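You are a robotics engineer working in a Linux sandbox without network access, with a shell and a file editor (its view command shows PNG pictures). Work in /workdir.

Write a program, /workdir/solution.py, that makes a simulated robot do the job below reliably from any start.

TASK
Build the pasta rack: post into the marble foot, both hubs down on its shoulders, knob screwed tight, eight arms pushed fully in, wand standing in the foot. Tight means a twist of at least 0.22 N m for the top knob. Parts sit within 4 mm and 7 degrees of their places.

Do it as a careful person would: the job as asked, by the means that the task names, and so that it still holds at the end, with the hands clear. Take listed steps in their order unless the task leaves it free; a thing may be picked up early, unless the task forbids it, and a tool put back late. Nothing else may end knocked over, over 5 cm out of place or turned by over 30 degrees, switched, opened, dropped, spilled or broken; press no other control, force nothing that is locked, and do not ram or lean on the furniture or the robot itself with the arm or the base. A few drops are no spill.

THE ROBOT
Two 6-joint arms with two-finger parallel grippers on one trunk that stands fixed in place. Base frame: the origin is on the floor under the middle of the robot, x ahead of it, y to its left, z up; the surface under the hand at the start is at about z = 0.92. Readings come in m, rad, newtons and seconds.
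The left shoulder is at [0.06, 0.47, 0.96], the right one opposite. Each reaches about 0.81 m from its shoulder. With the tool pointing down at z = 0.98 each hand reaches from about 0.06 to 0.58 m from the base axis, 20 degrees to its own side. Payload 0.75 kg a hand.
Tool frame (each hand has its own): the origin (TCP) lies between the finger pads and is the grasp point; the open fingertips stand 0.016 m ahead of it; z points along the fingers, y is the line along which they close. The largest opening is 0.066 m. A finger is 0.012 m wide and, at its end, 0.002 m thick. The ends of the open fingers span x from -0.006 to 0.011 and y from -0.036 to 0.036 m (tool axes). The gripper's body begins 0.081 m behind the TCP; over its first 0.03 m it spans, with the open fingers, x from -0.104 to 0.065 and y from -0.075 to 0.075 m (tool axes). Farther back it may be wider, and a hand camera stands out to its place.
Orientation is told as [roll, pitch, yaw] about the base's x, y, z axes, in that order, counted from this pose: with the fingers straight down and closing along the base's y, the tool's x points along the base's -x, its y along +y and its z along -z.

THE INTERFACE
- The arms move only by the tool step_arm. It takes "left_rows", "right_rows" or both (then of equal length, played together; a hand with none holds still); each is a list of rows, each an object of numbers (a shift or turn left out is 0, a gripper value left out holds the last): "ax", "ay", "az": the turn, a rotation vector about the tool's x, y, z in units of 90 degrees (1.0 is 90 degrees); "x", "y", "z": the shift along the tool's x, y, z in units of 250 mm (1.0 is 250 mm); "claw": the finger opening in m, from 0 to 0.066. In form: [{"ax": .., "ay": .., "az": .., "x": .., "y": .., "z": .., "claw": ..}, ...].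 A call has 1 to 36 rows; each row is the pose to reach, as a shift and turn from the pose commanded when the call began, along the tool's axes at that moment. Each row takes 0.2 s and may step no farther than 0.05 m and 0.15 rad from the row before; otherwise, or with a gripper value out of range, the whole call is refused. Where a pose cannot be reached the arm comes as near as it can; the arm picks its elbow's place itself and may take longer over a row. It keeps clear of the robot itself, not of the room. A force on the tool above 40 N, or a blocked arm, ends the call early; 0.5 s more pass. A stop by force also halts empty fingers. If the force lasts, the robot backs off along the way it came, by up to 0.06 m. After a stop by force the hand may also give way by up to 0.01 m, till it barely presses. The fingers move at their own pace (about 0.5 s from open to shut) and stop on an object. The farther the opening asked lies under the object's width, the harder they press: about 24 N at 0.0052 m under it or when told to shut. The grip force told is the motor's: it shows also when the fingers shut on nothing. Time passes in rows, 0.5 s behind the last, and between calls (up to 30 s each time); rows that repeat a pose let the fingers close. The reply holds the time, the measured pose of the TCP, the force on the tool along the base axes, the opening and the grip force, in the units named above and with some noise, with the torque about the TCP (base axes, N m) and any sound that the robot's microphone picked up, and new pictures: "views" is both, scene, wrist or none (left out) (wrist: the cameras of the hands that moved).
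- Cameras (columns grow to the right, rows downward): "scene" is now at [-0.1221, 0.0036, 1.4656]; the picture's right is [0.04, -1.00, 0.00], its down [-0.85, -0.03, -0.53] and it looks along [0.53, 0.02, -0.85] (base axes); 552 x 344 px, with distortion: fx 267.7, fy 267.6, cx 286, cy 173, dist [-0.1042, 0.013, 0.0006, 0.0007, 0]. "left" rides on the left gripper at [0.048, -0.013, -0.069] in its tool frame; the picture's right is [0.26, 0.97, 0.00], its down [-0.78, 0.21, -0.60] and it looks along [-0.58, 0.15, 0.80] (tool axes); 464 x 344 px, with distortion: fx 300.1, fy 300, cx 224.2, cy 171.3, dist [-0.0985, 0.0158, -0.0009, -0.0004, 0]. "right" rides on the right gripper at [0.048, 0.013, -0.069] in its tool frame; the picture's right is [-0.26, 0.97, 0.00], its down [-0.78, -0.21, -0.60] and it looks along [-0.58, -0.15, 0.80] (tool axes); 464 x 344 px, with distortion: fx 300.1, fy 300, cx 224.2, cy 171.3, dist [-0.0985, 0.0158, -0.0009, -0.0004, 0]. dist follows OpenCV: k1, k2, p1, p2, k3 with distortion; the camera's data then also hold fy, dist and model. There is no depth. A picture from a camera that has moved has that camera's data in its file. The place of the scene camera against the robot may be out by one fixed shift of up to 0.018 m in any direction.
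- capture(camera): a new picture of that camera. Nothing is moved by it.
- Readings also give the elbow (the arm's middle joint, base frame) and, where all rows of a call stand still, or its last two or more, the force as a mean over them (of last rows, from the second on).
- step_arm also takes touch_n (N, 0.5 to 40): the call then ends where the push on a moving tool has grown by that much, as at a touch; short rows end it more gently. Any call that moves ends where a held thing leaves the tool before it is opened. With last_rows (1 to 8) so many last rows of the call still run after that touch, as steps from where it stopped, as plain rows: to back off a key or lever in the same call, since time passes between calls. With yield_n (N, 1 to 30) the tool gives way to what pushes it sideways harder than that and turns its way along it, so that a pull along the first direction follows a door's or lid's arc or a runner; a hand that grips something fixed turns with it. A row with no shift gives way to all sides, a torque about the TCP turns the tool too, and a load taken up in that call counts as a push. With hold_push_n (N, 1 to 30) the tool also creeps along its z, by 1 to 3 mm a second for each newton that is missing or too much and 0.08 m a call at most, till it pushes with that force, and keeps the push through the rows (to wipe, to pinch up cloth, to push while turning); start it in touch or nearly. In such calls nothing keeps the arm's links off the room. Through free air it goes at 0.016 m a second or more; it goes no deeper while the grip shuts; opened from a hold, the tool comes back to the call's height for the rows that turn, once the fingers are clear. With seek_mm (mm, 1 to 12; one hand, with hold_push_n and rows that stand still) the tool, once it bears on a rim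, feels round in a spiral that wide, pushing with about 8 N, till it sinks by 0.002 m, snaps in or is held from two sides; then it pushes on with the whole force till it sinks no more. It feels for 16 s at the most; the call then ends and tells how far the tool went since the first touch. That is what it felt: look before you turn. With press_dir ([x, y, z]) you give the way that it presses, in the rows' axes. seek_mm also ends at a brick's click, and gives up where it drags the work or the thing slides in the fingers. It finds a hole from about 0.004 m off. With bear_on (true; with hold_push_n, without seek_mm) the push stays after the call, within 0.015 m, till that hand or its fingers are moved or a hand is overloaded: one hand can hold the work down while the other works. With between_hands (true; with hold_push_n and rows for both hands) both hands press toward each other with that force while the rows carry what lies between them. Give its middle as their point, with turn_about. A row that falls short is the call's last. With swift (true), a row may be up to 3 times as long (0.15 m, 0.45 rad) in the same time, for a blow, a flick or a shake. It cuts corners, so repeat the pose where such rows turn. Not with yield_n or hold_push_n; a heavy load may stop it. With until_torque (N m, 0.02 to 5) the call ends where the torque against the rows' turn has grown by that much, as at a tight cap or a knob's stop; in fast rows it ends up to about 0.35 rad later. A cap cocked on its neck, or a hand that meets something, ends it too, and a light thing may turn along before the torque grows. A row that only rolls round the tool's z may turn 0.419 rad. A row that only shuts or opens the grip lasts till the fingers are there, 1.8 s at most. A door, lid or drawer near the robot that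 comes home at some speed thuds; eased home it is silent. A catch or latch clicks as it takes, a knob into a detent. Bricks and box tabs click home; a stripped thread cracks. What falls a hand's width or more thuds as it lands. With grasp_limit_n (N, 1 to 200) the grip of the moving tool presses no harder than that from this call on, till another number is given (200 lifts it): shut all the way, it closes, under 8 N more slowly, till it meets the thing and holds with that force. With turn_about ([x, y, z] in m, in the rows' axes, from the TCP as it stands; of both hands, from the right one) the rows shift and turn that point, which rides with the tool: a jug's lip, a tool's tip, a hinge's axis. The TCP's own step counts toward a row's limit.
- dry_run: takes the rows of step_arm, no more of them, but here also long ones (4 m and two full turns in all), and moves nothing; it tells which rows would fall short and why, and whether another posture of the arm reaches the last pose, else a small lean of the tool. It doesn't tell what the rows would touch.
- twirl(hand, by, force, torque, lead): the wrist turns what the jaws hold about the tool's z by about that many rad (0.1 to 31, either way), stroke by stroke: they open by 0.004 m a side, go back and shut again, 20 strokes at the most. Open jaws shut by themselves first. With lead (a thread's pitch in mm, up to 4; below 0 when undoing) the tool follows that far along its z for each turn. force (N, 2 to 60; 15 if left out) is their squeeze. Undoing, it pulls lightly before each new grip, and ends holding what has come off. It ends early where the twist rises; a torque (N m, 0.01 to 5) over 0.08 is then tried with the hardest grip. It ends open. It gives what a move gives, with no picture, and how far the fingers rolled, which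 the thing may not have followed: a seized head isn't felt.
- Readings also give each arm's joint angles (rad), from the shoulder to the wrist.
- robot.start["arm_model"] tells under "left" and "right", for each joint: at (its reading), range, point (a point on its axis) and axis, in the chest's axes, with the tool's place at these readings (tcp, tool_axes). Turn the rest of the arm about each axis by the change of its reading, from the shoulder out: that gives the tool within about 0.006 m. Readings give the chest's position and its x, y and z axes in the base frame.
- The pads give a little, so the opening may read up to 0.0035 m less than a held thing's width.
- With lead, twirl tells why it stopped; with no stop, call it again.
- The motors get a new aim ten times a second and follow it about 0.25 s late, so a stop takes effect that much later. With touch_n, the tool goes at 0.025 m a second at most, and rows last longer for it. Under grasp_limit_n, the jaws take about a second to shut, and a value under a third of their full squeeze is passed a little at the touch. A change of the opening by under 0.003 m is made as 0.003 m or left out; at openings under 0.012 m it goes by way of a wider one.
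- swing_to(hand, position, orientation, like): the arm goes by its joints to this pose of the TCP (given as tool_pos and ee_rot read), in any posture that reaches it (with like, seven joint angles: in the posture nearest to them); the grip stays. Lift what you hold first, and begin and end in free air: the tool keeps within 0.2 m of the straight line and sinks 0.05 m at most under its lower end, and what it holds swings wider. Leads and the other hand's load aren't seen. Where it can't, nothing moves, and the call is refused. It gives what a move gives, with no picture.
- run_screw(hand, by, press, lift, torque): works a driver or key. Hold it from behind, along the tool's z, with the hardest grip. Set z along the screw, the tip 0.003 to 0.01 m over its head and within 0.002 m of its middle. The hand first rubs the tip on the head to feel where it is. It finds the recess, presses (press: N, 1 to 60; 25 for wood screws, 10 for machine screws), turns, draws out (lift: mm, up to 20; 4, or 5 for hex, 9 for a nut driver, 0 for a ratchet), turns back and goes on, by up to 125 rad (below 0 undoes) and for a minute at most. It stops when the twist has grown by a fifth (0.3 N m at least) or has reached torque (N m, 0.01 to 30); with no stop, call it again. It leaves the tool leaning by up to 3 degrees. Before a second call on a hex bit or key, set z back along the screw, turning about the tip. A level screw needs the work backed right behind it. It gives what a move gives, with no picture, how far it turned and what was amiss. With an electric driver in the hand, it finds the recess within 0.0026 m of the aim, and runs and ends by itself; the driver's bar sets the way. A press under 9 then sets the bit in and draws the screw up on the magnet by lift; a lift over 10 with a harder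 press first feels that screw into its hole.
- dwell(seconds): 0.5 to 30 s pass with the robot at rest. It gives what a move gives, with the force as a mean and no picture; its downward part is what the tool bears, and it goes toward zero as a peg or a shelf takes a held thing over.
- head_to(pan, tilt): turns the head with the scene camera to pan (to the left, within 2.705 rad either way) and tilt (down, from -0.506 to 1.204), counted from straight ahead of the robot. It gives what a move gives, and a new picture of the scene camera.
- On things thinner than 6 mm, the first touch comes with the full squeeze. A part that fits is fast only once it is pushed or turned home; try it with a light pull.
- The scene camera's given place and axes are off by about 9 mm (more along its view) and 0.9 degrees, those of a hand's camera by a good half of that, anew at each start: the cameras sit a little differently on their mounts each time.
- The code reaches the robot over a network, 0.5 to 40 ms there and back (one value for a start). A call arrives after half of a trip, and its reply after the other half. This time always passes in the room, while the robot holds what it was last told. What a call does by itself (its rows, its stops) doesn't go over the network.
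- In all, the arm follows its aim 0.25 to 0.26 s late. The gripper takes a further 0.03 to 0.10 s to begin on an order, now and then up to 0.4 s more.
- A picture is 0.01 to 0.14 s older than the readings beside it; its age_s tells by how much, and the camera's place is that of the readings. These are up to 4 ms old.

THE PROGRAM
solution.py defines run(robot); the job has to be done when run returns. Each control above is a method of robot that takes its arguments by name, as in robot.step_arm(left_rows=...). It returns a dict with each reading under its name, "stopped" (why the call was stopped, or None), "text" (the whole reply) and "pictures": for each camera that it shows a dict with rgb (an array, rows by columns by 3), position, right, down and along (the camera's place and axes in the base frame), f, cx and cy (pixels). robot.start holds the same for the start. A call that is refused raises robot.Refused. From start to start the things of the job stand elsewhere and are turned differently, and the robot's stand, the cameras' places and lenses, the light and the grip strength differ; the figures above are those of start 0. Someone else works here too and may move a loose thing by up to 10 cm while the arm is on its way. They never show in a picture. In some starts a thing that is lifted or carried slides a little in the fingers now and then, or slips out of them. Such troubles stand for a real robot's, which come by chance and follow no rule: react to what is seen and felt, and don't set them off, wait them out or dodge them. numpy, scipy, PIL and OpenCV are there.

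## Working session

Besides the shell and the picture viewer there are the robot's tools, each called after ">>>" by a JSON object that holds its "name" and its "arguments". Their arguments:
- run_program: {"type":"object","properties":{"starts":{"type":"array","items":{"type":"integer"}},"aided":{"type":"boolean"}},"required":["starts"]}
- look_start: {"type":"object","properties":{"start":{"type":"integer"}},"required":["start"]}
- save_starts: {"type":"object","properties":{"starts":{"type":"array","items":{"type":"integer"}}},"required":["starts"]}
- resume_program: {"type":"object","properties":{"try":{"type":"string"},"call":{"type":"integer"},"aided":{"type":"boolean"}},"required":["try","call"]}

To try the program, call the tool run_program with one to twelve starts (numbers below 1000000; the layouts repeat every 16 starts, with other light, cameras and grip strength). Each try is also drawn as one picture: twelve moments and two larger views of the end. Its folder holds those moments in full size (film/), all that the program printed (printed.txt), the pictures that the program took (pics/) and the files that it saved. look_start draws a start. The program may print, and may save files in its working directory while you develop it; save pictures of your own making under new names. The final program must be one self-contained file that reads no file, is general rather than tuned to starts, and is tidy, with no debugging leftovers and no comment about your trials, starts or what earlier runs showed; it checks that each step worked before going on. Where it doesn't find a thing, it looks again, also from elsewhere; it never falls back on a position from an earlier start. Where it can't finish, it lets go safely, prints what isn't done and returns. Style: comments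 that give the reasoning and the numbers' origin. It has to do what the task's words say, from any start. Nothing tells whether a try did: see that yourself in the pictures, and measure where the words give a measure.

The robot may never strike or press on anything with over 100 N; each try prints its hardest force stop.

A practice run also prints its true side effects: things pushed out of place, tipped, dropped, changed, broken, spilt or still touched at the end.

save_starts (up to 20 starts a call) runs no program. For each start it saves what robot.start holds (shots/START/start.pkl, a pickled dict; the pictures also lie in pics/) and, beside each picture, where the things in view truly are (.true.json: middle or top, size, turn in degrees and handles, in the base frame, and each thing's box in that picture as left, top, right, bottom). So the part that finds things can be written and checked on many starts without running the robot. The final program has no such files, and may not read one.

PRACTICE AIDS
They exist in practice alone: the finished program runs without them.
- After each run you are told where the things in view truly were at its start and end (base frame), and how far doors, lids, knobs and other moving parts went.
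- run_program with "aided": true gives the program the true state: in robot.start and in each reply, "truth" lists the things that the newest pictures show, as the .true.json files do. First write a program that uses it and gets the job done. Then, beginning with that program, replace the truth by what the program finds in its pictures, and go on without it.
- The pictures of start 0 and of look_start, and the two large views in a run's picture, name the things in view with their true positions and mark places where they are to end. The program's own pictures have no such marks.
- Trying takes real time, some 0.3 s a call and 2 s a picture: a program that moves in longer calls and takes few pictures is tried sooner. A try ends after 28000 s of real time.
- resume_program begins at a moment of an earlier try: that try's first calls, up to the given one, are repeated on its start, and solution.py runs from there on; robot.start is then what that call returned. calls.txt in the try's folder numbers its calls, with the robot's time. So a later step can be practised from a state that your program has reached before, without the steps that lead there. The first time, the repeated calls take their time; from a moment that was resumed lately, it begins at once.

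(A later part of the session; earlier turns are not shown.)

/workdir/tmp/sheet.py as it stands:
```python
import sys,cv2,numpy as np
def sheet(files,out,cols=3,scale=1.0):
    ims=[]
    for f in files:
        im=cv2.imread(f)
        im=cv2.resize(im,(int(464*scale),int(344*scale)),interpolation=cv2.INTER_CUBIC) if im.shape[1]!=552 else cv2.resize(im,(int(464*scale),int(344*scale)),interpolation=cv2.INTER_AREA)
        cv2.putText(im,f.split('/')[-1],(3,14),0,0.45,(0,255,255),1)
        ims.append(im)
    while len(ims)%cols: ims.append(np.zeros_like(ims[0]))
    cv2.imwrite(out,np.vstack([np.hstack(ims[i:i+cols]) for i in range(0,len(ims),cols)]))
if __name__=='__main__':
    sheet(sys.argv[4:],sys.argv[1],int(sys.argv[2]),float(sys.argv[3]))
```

View /workdir/tmp/s1.png

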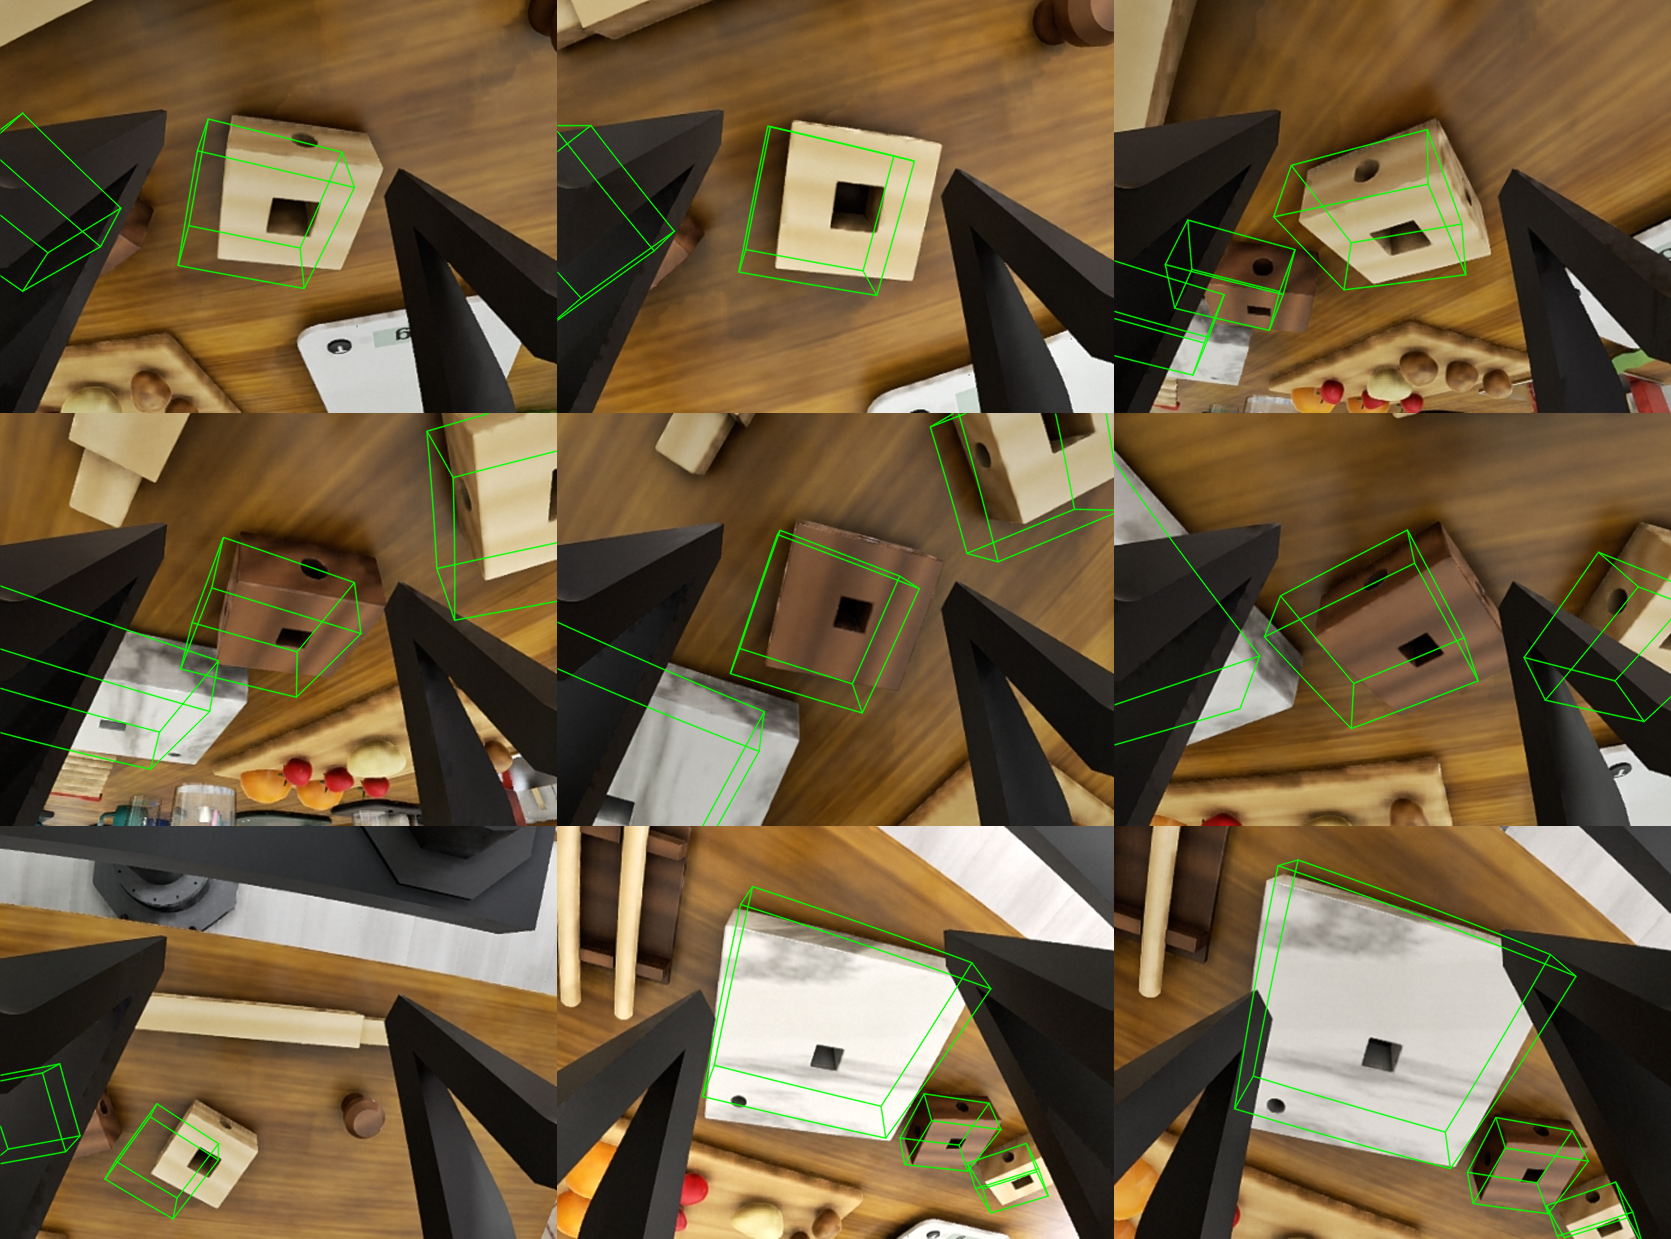

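```bash
cd /workdir; python3 -c "
import pickle
L=pickle.load(open('runs/003_start0/log.pkl','rb'))
print(L[14]['r']['text'][:600]); print([k for k in L[14]['r'].keys() if k not in L[13]['r']])"
cat > tmp/kin.py <<'E'
import numpy as np
from scipy.spatial.transform import Rotation as Rot
R0=np.diag([-1.,1,-1])
J=[0,1,3,4,5,6]
def rx(a): c,s=np.cos(a),np.sin(a); return np.array([[1,0,0],[0,c,-s],[0,s,c]])
def ry(a): c,s=np.cos(a),np.sin(a); return np.array([[c,0,s],[0,1,0],[-s,0,c]])
def rz(a): c,s=np.cos(a),np.sin(a); return np.array([[c,-s,0],[s,c,0],[0,0,1]])
def fk(h,q,full=False):
    s=-1 if h=='left' else 1
    p=np.array([0.06,-0.47*s,0.96]); R=rz(s*q[0]); ax=[np.array([0,0,s*1.]),R[:,1]]; pts=[p,p]
    R=R@ry(q[1]); p=p+R@[0.059549,0,0.3]; ax.append(R[:,1]); pts.append(p)
    R=R@ry(q[2]); p=p+R@[0,0,0.3]; ax.append(s*R[:,2]); pts.append(p)
    R=R@rz(s*q[3]); ax.append(R[:,1]); pts.append(p)
    R=R@ry(q[4]); ax.append(s*R[:,2]); pts.append(p)
    R=R@rz(s*q[5]); p=p+R@[0,0,0.1997]
    return (p,R,np.array(ax),np.array(pts)) if full else (p,R)
def pose(r,h):
    return np.array(r[h+'_tool_pos']), Rot.from_euler('xyz',r[h+'_ee_rot']).as_matrix()@R0
E
python3 - <<'E'
import sys; sys.path.insert(0,'/workdir/tmp')
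from kin import *
import pickle
L=pickle.load(open('/workdir/runs/003_start0/log.pkl','rb'))
for l in L:
    h=l['h']; r=l['r']; q=np.array(r[h+'_joint angles'])[J]
    p,R=fk(h,q); pm,Rm=pose(r,h); pic=r['pictures'][h]
    Rc=np.array([pic['right'],pic['down'],pic['along']]).T
    print(h,np.round((pm-p)@R*1000,1),np.round(np.degrees(Rot.from_matrix(R.T@Rm).as_rotvec()),2),np.round((pic['position']-pm)@Rm*1000,1),np.round(np.degrees(Rot.from_matrix(Rm.T@Rc).as_rotvec()),2))
E
```

```text
clock: 29.3
left_tool_pos: [0.3017, 0.4758, 1.1374]
left_ee_rot: [-0.003, 0.009, 0.003]
left_wrist_force: [6.4, 0.1, 4.6]
left_moment: [-0.06, 0.23, 0.03]
left_gripper_width: 0.0659
left_finger_force: 0.1
left_joint angles: [-0.026, -0.351, 0.0, 1.669, 0.003, 1.833, -0.023]
left_elbow: [0.013, 0.4689, 1.262]
right_tool_pos: [0.3241, -0.0351, 1.047]
right_ee_rot: [-0.009, 0.127, 0.868]
right_wrist_force: [-5.0, -6.5, -2.5]
right_moment: [0.18, -0.22, -0.05]
right_gripper_width: 0.0659
right_finger_force: 0.1
right_joint angles: [1.021, 0.846, 0.0, 0.272, 0.014, 2.15, 0.159]
right_elbow: [0.1979
['right hand out of reach, approached as far as the arm can']
left [ 0.2  0.3 -0. ] [-0.05 -0.04 -0.15] [ 47.4 -11.8 -69.9] [-31.02 -24.01  72.43]
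left [-0.5 -0.2 -0.4] [ 0.06 -0.19 -0.06] [ 47.3 -11.6 -69.7] [-31.07 -23.94  72.41]
left [-0.3 -0.2 -0.4] [ 0.01 -0.1  -0.05] [ 47.9 -11.6 -69.3] [-31.14 -24.01  72.39]
left [-0.1  0.4 -0.4] [ 0.04 -0.08 -0.07] [ 48.2 -12.2 -69.4] [-31.13 -24.06  72.38]
left [0.  0.3 0.2] [ 0.05 -0.03 -0.06] [ 48.3 -12.3 -69.9] [-31.26 -24.04  72.35]
left [-0.5 -0.5  0.3] [ 0.05 -0.03  0.06] [ 48.2 -11.9 -69.8] [-31.15 -24.05  72.32]
left [-0.3  0.2 -0.1] [-0.13 -0.09  0.  ] [ 48.5 -12.  -69.6] [-31.07 -24.1   72.36]
left [-0.2  0.3 -0.4] [ 0.03 -0.06 -0.03] [ 48.  -12.  -69.6] [-31.1  -24.    72.35]
left [-0.2 -0.1  0.1] [-0.04 -0.09 -0.03] [ 48.2 -11.5 -69.7] [-31.01 -24.07  72.37]
left [-0.1  0.1 -0.1] [ 0.07 -0.07 -0.09] [ 47.6 -11.7 -69.9] [-31.08 -23.92  72.4 ]
left [-0.1 -0.   0.6] [-0.01  0.03 -0.07] [ 48.1 -11.7 -70. ] [-31.08 -24.07  72.41]
left [ 0.1 -0.2 -0. ] [ 0.04 -0.04 -0.1 ] [ 47.8 -11.6 -69.9] [-31.07 -24.08  72.44]
left [-0.1  0.4 -0.1] [-0.01 -0.02 -0.1 ] [ 47.8 -11.8 -69.9] [-31.06 -24.03  72.36]
right [-0.1 -0.2  0.4] [0.   0.01 0.02] [ 48.1  12.7 -70. ] [-25.6  -33.39 100.75]
right [-0.2 -0.2  0.4] [0.08 0.01 0.02] [ 48.3  12.5 -69.8] [-25.65 -33.27 100.8 ]
right [-0.3 -0.   0.2] [-0.08  0.02  0.02] [ 48.1  12.6 -69.6] [-25.6  -33.47 100.76]
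right [-0.6 -0.1 -0.5] [-0.16 -0.12  0.11] [ 48.2  12.9 -69.7] [-25.61 -33.45 100.77]
right [ 0.2  0.2 -0.1] [ 0.05 -0.09  0.02] [ 48.   12.4 -69.5] [-25.58 -33.42 100.72]
right [-0.1  0.4 -0.1] [-0.06 -0.03  0.16] [ 48.2  12.5 -69.7] [-25.63 -33.29 100.7 ]
```

```bash
cd /workdir; cat >> tmp/kin.py <<'E'
LO=np.array([-3.05,-1.81,0.25,-3.05,-1.83,-3.05]); HI=np.array([3.05,1.22,3.1,3.05,2.19,3.05])
def ik(h,p,R):
    s=-1 if h=='left' else 1
    w=p-0.1997*R[:,2]-[0.06,-0.47*s,0.96]
    a=np.arctan2(w[1],w[0]); r=np.hypot(w[0],w[1]); d=np.hypot(r,w[2]); l1=np.hypot(0.059549,0.3); l2=0.3
    c=(d*d-l1*l1-l2*l2)/(2*l1*l2)
    if abs(c)>1: return []
    b=np.arccos(c); up=np.arctan2(r,w[2])-np.arctan2(l2*np.sin(b),l1+l2*np.cos(b)); o=np.arctan2(0.059549,0.3)
    q2=up-o; q3=b+o
    M=(rz(a)@ry(q2+q3)).T@R
    out=[]
    for g in(1,-1):
        q5=g*np.arccos(np.clip(M[2,2],-1,1)); q4=np.arctan2(g*M[1,2],g*M[0,2]); q6=np.arctan2(g*M[2,1],-g*M[2,0])
        q=np.array([s*a,q2,q3,s*q4,q5,s*q6])
        if (q>LO).all() and (q<HI).all(): out.append(q)
    return out
E
cat > solution.py <<'E'
import numpy as np, pickle, os, sys, time
sys.path.insert(0,'/workdir/tmp')
from kin import *
LOG=[]
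class B:
    def __init__(s,robot):
        s.robot=robot; s.r=robot.start
        s.cmd={h:pose(s.r,h) for h in('left','right')}
        s.q={h:np.array(s.r[h+'_joint angles'])[J] for h in('left','right')}
    def path(s,h,poses,claw=None,views='wrist',**kw):
        for i in range(0,len(poses),36):
            p0,Q=s.cmd[h]; rows=[]
            for p,R in poses[i:i+36]:
                d=Q.T@(np.array(p)-p0); w=Rot.from_matrix(Q.T@R).as_rotvec()
                row=dict(zip(('x','y','z'),map(float,d/0.25))); row.update(zip(('ax','ay','az'),map(float,w/(np.pi/2))))
                if claw is not None: row['claw']=claw
                rows.append(row)
            s.r=s.robot.step_arm(**{h+'_rows':rows},views=views if i+36>=len(poses) else 'none',**kw)
            s.cmd[h]=(np.array(p),R)
        pm,Rm=pose(s.r,h)
        print(h,np.round(p,3),'err',np.round((pm-p)*1000,1),np.round(np.degrees(Rot.from_matrix(Rm@R.T).as_rotvec()),2),s.r['stopped'],np.round(np.array(s.r[h+'_joint angles'])[J]-s.q[h],3),[k for k in s.r if 'reach' in k])
        LOG.append(dict(h=h,p=p,R=R,q=s.q[h],r=s.r))
    def jm(s,h,q,hold=3,**kw):
        q0=s.q[h]; n=1
        while True:
            P=[fk(h,q0+(q-q0)*t) for t in np.linspace(0,1,n+1)]
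            if all(np.linalg.norm(a[0]-b[0])<0.04 and Rot.from_matrix(a[1].T@b[1]).magnitude()<0.13 for a,b in zip(P,P[1:])) and np.abs(q-q0).max()/n<0.15: break
            n+=1
        s.q[h]=q
        s.path(h,P[1:]+[P[-1]]*hold,**kw)
def run(robot):
    b=B(robot)
    rng=np.random.default_rng(int(1e4*robot.start['head pan, tilt'][1]))
    T={t['name']:t for t in robot.start['truth']}
    foot=np.array(T['marble foot']['centre'])
    home=dict(b.q)
    for h in('right','left'):
        sg=1 if h=='left' else -1
        qs=[]
        while len(qs)<36:
            q=rng.uniform(LO+0.1,HI-0.1); q[0]=rng.uniform(0,1.4); q[3]=rng.uniform(-2,2)
            p,R=fk(h,q)
            if not(1.09<p[2]<1.35 and 0.2<p[0]<0.52 and -0.05<sg*p[1]<0.45) or abs(q[4])<0.3 or q[4]<-0.8: continue
            if (p-0.2*R[:,2])[2]<1.12: continue
            al=R@[-0.58,0.15*sg,0.8]; c=p+R@[0.048,-0.013*sg,-0.069]
            d=foot-c
            if np.linalg.norm(d)>0.45 or d@al/np.linalg.norm(d)<np.cos(0.2): continue
            qs.append(q)
        while qs:
            i=np.argmin([np.abs(q-b.q[h]).sum() for q in qs]); q=qs.pop(i)
            low=min(min(fk(h,b.q[h]+(q-b.q[h])*t)[0][2] for t in np.linspace(0,1,20)),9)
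            if low<1.06: continue
            b.jm(h,q)
        if min(fk(h,b.q[h]+(home[h]-b.q[h])*t)[0][2] for t in np.linspace(0,1,20))<1.06: print('low')
        hq=home[h].copy(); hq[0]=0.1
        b.jm(h,hq)
        for w in(0.05,0.035,0.02,0.0,0.066):
            b.jm(h,hq,claw=w,hold=4)
    pickle.dump(LOG,open('log.pkl','wb'))
E
```

```text
(no output)
```

>>> {"name": "run_program", "arguments": {"starts": [0], "aided": true}}

```text
start 0: the program ran to its end; ended at 238 s after 86 calls; force stops 0; side effects: none; picture: runs/004_start0/film.png
truly, at the start (base frame, m): marble foot middle [0.381, 0.0, 0.937], turned 16.0 degrees; rack post middle [0.311, 0.324, 0.933], turned 93.0 degrees; pale hub middle [0.433, 0.272, 0.935], turned 66.0 degrees; dark hub middle [0.415, 0.155, 0.935], turned -67.0 degrees; rack arm middle [0.354, -0.142, 0.941], turned 12.0 degrees; rack arm middle [0.36, -0.175, 0.941], turned 12.0 degrees; rack arm middle [0.367, -0.207, 0.941], turned 12.0 degrees; rack arm middle [0.373, -0.239, 0.941], turned 12.0 degrees; rack arm middle [0.38, -0.272, 0.941], turned 12.0 degrees; rack arm middle [0.387, -0.304, 0.941], turned 12.0 degrees; rack arm middle [0.393, -0.336, 0.941], turned 12.0 degrees; rack arm middle [0.4, -0.369, 0.941], turned 12.0 degrees; red wand middle [0.399, -0.402, 0.941], turned -78.0 degrees; top knob middle [0.378, 0.397, 0.939], turned 126.0 degrees; notched rest middle [0.38, -0.273, 0.93], turned -78.0 degrees; water jug middle [0.62, -0.32, 1.0], turned -90.0 degrees
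truly, at the end (base frame, m): marble foot middle [0.381, 0.0, 0.937], turned 16.0 degrees; rack post middle [0.311, 0.324, 0.933], turned 93.0 degrees; pale hub middle [0.433, 0.272, 0.935], turned 66.0 degrees; dark hub middle [0.415, 0.155, 0.935], turned -67.0 degrees; rack arm middle [0.354, -0.142, 0.941], turned 12.0 degrees; rack arm middle [0.36, -0.175, 0.941], turned 12.0 degrees; rack arm middle [0.367, -0.207, 0.941], turned 12.0 degrees; rack arm middle [0.373, -0.239, 0.941], turned 12.0 degrees; rack arm middle [0.38, -0.272, 0.941], turned 12.0 degrees; rack arm middle [0.387, -0.304, 0.941], turned 12.0 degrees; rack arm middle [0.393, -0.336, 0.941], turned 12.0 degrees; rack arm middle [0.4, -0.369, 0.941], turned 12.0 degrees; red wand middle [0.399, -0.402, 0.941], turned -78.0 degrees; top knob middle [0.378, 0.397, 0.939], turned 126.0 degrees; tumbler middle [0.58, -0.46, 0.968], turned 176.0 degrees; notched rest middle [0.38, -0.273, 0.93], turned -78.0 degrees
truly, parts that move: kitchen scale tare button slides from 0 (shut) to 2 (open) mm: -0 at the start, -0 to -0 on the way, -0 at the end; peninsula top drawer slides from 0 (shut) to 395 (open) mm: 0 at the start, 0 to 0 on the way, 0 at the end
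-0.019  0.009  0.01 ] []
left [0.372 0.243 1.124] err [ 1.8 -1.4 -6. ] [1.12 0.95 0.14] None [ 0.004  0.017 -0.007 -0.025  0.014  0.02 ] []
left [0.214 0.191 1.185] err [ 0.5 -1.8 -3.5] [0.58 0.14 0.35] None [ 0.007  0.011  0.002 -0.018  0.011  0.018] []
left [0.239 0.124 1.12 ] err [-0.6  2.6 -3.3] [ 0.52 -0.18 -0.19] None [-0.001 -0.007  0.013 -0.003 -0.001 -0.003] []
left [0.281 0.117 1.128] err [-3.3 -0.1 -3.3] [ 0.76 -0.2  -0.34] None [ 0.01   0.001  0.009 -0.003  0.007 -0.002] []
left [0.248 0.285 1.1  ] err [-0.2 -3.3 -0.3] [ 0.56 -0.34  0.24] None [ 0.036  0.018 -0.003 -0.057  0.029  0.054] []
left [0.306 0.105 1.104] err [-3.8  0.8 -4.4] [ 0.68 -0.05 -0.07] None [ 0.008 -0.006  0.013  0.007  0.007 -0.014] []
left [0.282 0.174 1.11 ] err [ 1.7 -1.9 -6.7] [ 1.02  0.59 -0.13] None [ 0.004  0.017 -0.002 -0.01   0.004  0.003] []
left [0.347 0.221 1.154] err [ -0.   -2.5 -10.8] [ 0.99  1.01 -0.48] None [ 0.006  0.016  0.01  -0.004 -0.    -0.007] []
left [0.368 0.298 1.116] err [ 1.7 -2.  -3.7] [ 0.36  0.4  -0.34] None [ 0.005  0.015 -0.002 -0.001  0.002 -0.008] []
left [0.287 0.174 1.137] err [-2.   1.7 -2.4] [ 0.48 -0.25 -0.21] None [ 0.006 -0.006  0.014 -0.007 -0.004 -0.001] []
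left [0.28  0.216 1.125] err [-0.4 -2.9 -2.9] [ 0.7  -0.06  0.19] None [ 0.014  0.013 -0.003  0.015 -0.017 -0.019] []
left [0.345 0.295 1.099] err [-2.6 -0.1 -0.6] [ 0.03 -0.59 -0.18] None [ 0.002 -0.01   0.012  0.017 -0.001 -0.024] []
left [0.398 0.212 1.146] err [-2.7  0.9 -2.1] [ 0.27  0.04 -0.28] None [-0.001 -0.008  0.01  -0.004  0.005 -0.003] []
left [0.319 0.246 1.163] err [ 2.8 -1.2 -2.9] [ 0.58  0.18 -0.13] None [ 0.002  0.013 -0.003 -0.002 -0.003 -0.007] []
left [0.413 0.027 1.103] err [-0.9  0.7 -1.8] [ 0.49 -0.05  0.15] None [ 0.003 -0.005  0.015 -0.008 -0.004  0.002] []
left [0.299 0.446 1.158] err [ 4.1 -1.3 -2.3] [ 0.05  0.49 -0.5 ] None [ 0.003  0.016 -0.006  0.    -0.002 -0.007] []
left [0.299 0.446 1.158] err [ 3.9 -1.3 -2.3] [ 0.05  0.49 -0.21] None [ 0.003  0.016 -0.004  0.    -0.002 -0.002] []
left [0.299 0.446 1.158] err [ 3.4 -0.9 -2.2] [ 0.06  0.55 -0.21] None [ 0.003  0.016 -0.004  0.     0.001 -0.002] []
left [0.299 0.446 1.158] err [ 3.2 -0.9 -2.3] [ 0.13  0.66 -0.21] None [ 0.003  0.014 -0.004 -0.001  0.001 -0.002] []
left [0.299 0.446 1.158] err [ 3.3 -0.6 -2.4] [ 0.12  0.54 -0.21] None [ 0.003  0.014 -0.002 -0.003  0.    -0.002] []
left [0.299 0.446 1.158] err [ 2.6 -0.1 -2.3] [ 0.07  0.66 -0.09] None [-0.001  0.014 -0.004  0.     0.003 -0.004] []
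```

```bash
cd /workdir; P=runs/004_start0/pics; python3 tmp/sheet.py tmp/s1.png 5 0.7 $(ls $P/*_right.png | tail -n 15) $(ls $P/*_left.png | tail -n 15); cut -c1-170 runs/004_start0/printed.txt | head -30
```

```text
right [ 0.227 -0.112  1.222] err [ 0.2 -1.2  2. ] [-0.03 -0.47 -0.45] None [ 0.001 -0.003 -0.006 -0.008  0.003  0.005] []
right [ 0.264 -0.023  1.127] err [ 1.2 -0.1  2.2] [-0.04 -0.27  0.12] None [ 0.     0.022 -0.052  0.002  0.026  0.004] []
right [ 0.459 -0.022  1.092] err [0.  0.3 1.3] [-0.16 -0.06  0.3 ] None [ 0.001  0.008 -0.019 -0.003  0.011  0.007] []
right [ 0.5   -0.181  1.126] err [  6.    1.5 -11.4] [-0.42  1.16  0.  ] None [-0.     0.033 -0.021  0.     0.001  0.006] []
right [ 0.445 -0.194  1.166] err [  8.7   0.5 -14.3] [-0.5   1.96 -0.34] None [-0.004  0.037 -0.005  0.002 -0.002  0.004] []
right [ 0.324 -0.22   1.186] err [ 7.3  1.  -4.8] [-0.28  1.29 -0.61] None [-0.006  0.024 -0.01   0.007 -0.001  0.009] []
right [ 0.304 -0.226  1.17 ] err [ 3.6 -0.4 -4.3] [-0.15  0.78  0.23] None [-0.004  0.018 -0.004 -0.001  0.008 -0.005] []
right [ 0.294 -0.307  1.11 ] err [ 2.9  0.5 -0.2] [ 0.39  0.44 -0.34] None [-0.003  0.01  -0.005  0.008  0.     0.002] []
right [ 0.296 -0.233  1.178] err [-1.9 -2.9  1.1] [ 0.5   0.14 -0.22] None [-0.01  -0.011  0.013  0.01   0.001 -0.005] []
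right [ 0.285 -0.265  1.138] err [0.3 1.  5. ] [ 0.65 -0.74 -0.32] None [-0.    -0.006 -0.01   0.006 -0.003  0.002] []
right [ 0.25  -0.238  1.182] err [ 1.8  0.6 -3.6] [-0.08  0.69 -0.29] None [-0.007  0.007  0.008  0.005 -0.004 -0.001] []
right [ 0.304 -0.191  1.228] err [-1.5 -1.7  1.7] [ 0.41 -0.17 -0.02] None [-0.002 -0.01   0.008  0.002 -0.005 -0.   ] []
right [ 0.317 -0.03   1.108] err [-1.1 -0.5  4.5] [ 0.47  0.08 -0.36] None [ 0.001 -0.001 -0.015  0.001  0.011 -0.002] []
right [ 0.329 -0.037  1.214] err [ -0.5   7.2 -10.8] [-1.29  0.25 -0.05] None [ 0.01   0.027 -0.008 -0.008  0.009  0.005] []
right [ 0.37  -0.141  1.275] err [ 1.6  6.7 -7.2] [-0.75  0.61  0.11] None [ 0.007  0.021 -0.006 -0.003  0.004  0.004] []
right [ 0.252 -0.109  1.216] err [ 0.3  4.5 -5.3] [-0.72  0.03 -0.38] None [ 0.008  0.019 -0.003 -0.015  0.007  0.017] []
right [ 0.241 -0.101  1.111] err [ 0.   4.1 -4.2] [-0.65 -0.07 -0.18] None [ 0.006  0.018 -0.006 -0.011  0.005  0.011] []
right [ 0.317 -0.133  1.134] err [-2.7 -1.6 -0.8] [-0.06 -0.28  0.27] None [ 0.007 -0.009  0.012 -0.011  0.002  0.008] []
right [ 0.296 -0.189  1.125] err [ 0.3  2.3 -2.3] [-0.43 -0.23 -0.14] None [ 0.009  0.011 -0.002 -0.019  0.011  0.015] []
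right [ 0.319 -0.182  1.128] err [-0.6  0.1  6. ] [ 0.84 -0.39 -0.12] None [ 0.005 -0.005 -0.006 -0.006  0.009  0.009] []
right [ 0.222 -0.183  1.093] err [ 0.5  2.5 -1. ] [-0.03  0.03 -0.01] None [ 0.001  0.013 -0.004 -0.013  0.002  0.016] []
right [ 0.318 -0.141  1.106] err [-3.1 -2.2 -1.3] [ 0.18 -0.04 -0.15] None [ 0.001 -0.013  0.016  0.013  0.003 -0.013] []
right [ 0.373 -0.276  1.108] err [ 2.2  0.4 -2.6] [0.2  0.31 0.26] None [-0.005  0.014  0.     0.016 -0.005 -0.017] []
right [ 0.302 -0.203  1.121] err [ 3.1  0.4 -1.6] [ 0.04  0.53 -0.34] None [-0.004  0.011 -0.004  0.008 -0.002 -0.002] []
right [ 0.406 -0.194  1.18 ] err [-2.2 -1.2 -0.6] [ 0.13 -0.07 -0.  ] None [-0.001 -0.009  0.012  0.003 -0.005 -0.005] []
right [ 0.358 -0.201  1.165] err [-1.  -2.6  0.1] [ 0.06 -0.02  0.29] None [-0.005 -0.009  0.008  0.005 -0.001 -0.011] []
right [ 0.233 -0.175  1.104] err [ 3.4  3.1 -4.1] [-0.32 -0.05  0.08] None [ 0.003  0.017 -0.004 -0.004 -0.007 -0.005] []
right [ 0.232 -0.079  1.132] err [ 2.   1.8 -3.5] [-0.67 -0.06  0.05] None [ 0.001  0.013 -0.007 -0.008  0.004  0.001] []
right [ 0.262 -0.179  1.176] err [ 1.3  2.  -2.4] [-0.24  0.27  0.35] None [-0.001  0.011 -0.002  0.011  0.003 -0.013] []
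right [ 0.207 -0.171  1.188] err [ 1.1  1.5 -0.4] [-0.17 -0.    0.05] None [ 0.001  0.007 -0.004 -0.    -0.001 -0.004] []
```

View /workdir/tmp/s1.png

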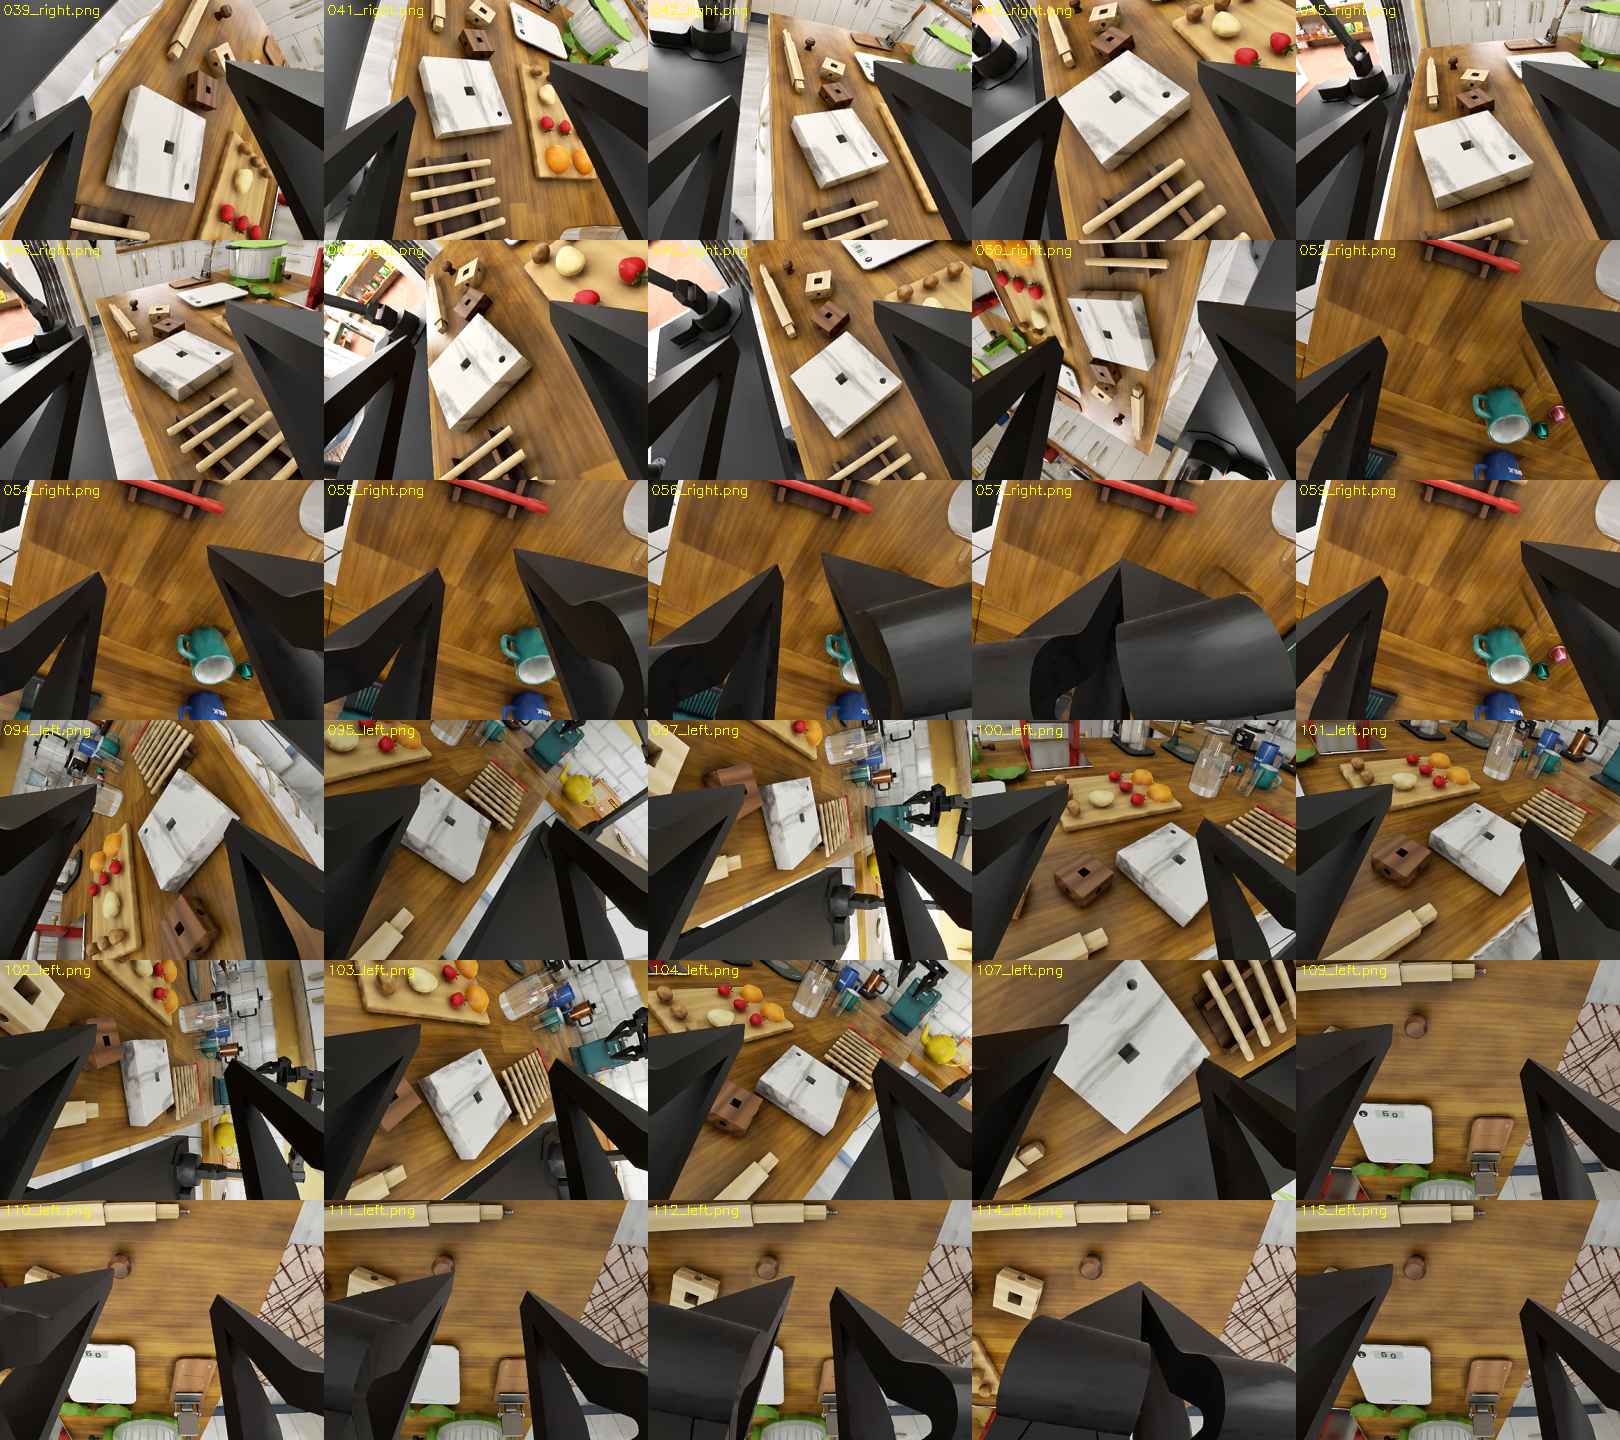

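```bash
cd /workdir; python3 - <<'E'
import pickle,cv2,numpy as np
L=pickle.load(open('runs/004_start0/log.pkl','rb'))
R=[l for l in L if l['h']=='right'][-6:]
ims=[]
for l in (R[0],R[2],R[3],R[4]):
    print(l['r']['right_gripper_width'])
    im=l['r']['pictures']['right']['rgb'][...,::-1]
    im=(255*(im/255.)**0.6).astype(np.uint8)
    im=cv2.resize(im,None,fx=2,fy=2,interpolation=cv2.INTER_CUBIC)
    for x in range(0,464,50):
        cv2.line(im,(2*x,0),(2*x,8),(0,255,255)); cv2.putText(im,str(x),(2*x,20),0,0.4,(0,255,255))
        for y in range(0,344,50): cv2.circle(im,(2*x,2*y),1,(0,255,255),-1)
    for y in range(0,344,50): cv2.putText(im,str(y),(0,2*y),0,0.4,(0,255,255))
    ims.append(im)
cv2.imwrite('tmp/s1.png',np.vstack([np.hstack(ims[:2]),np.hstack(ims[2:])]))
E
```

```text
0.0659
0.0351
0.0199
0.0
```

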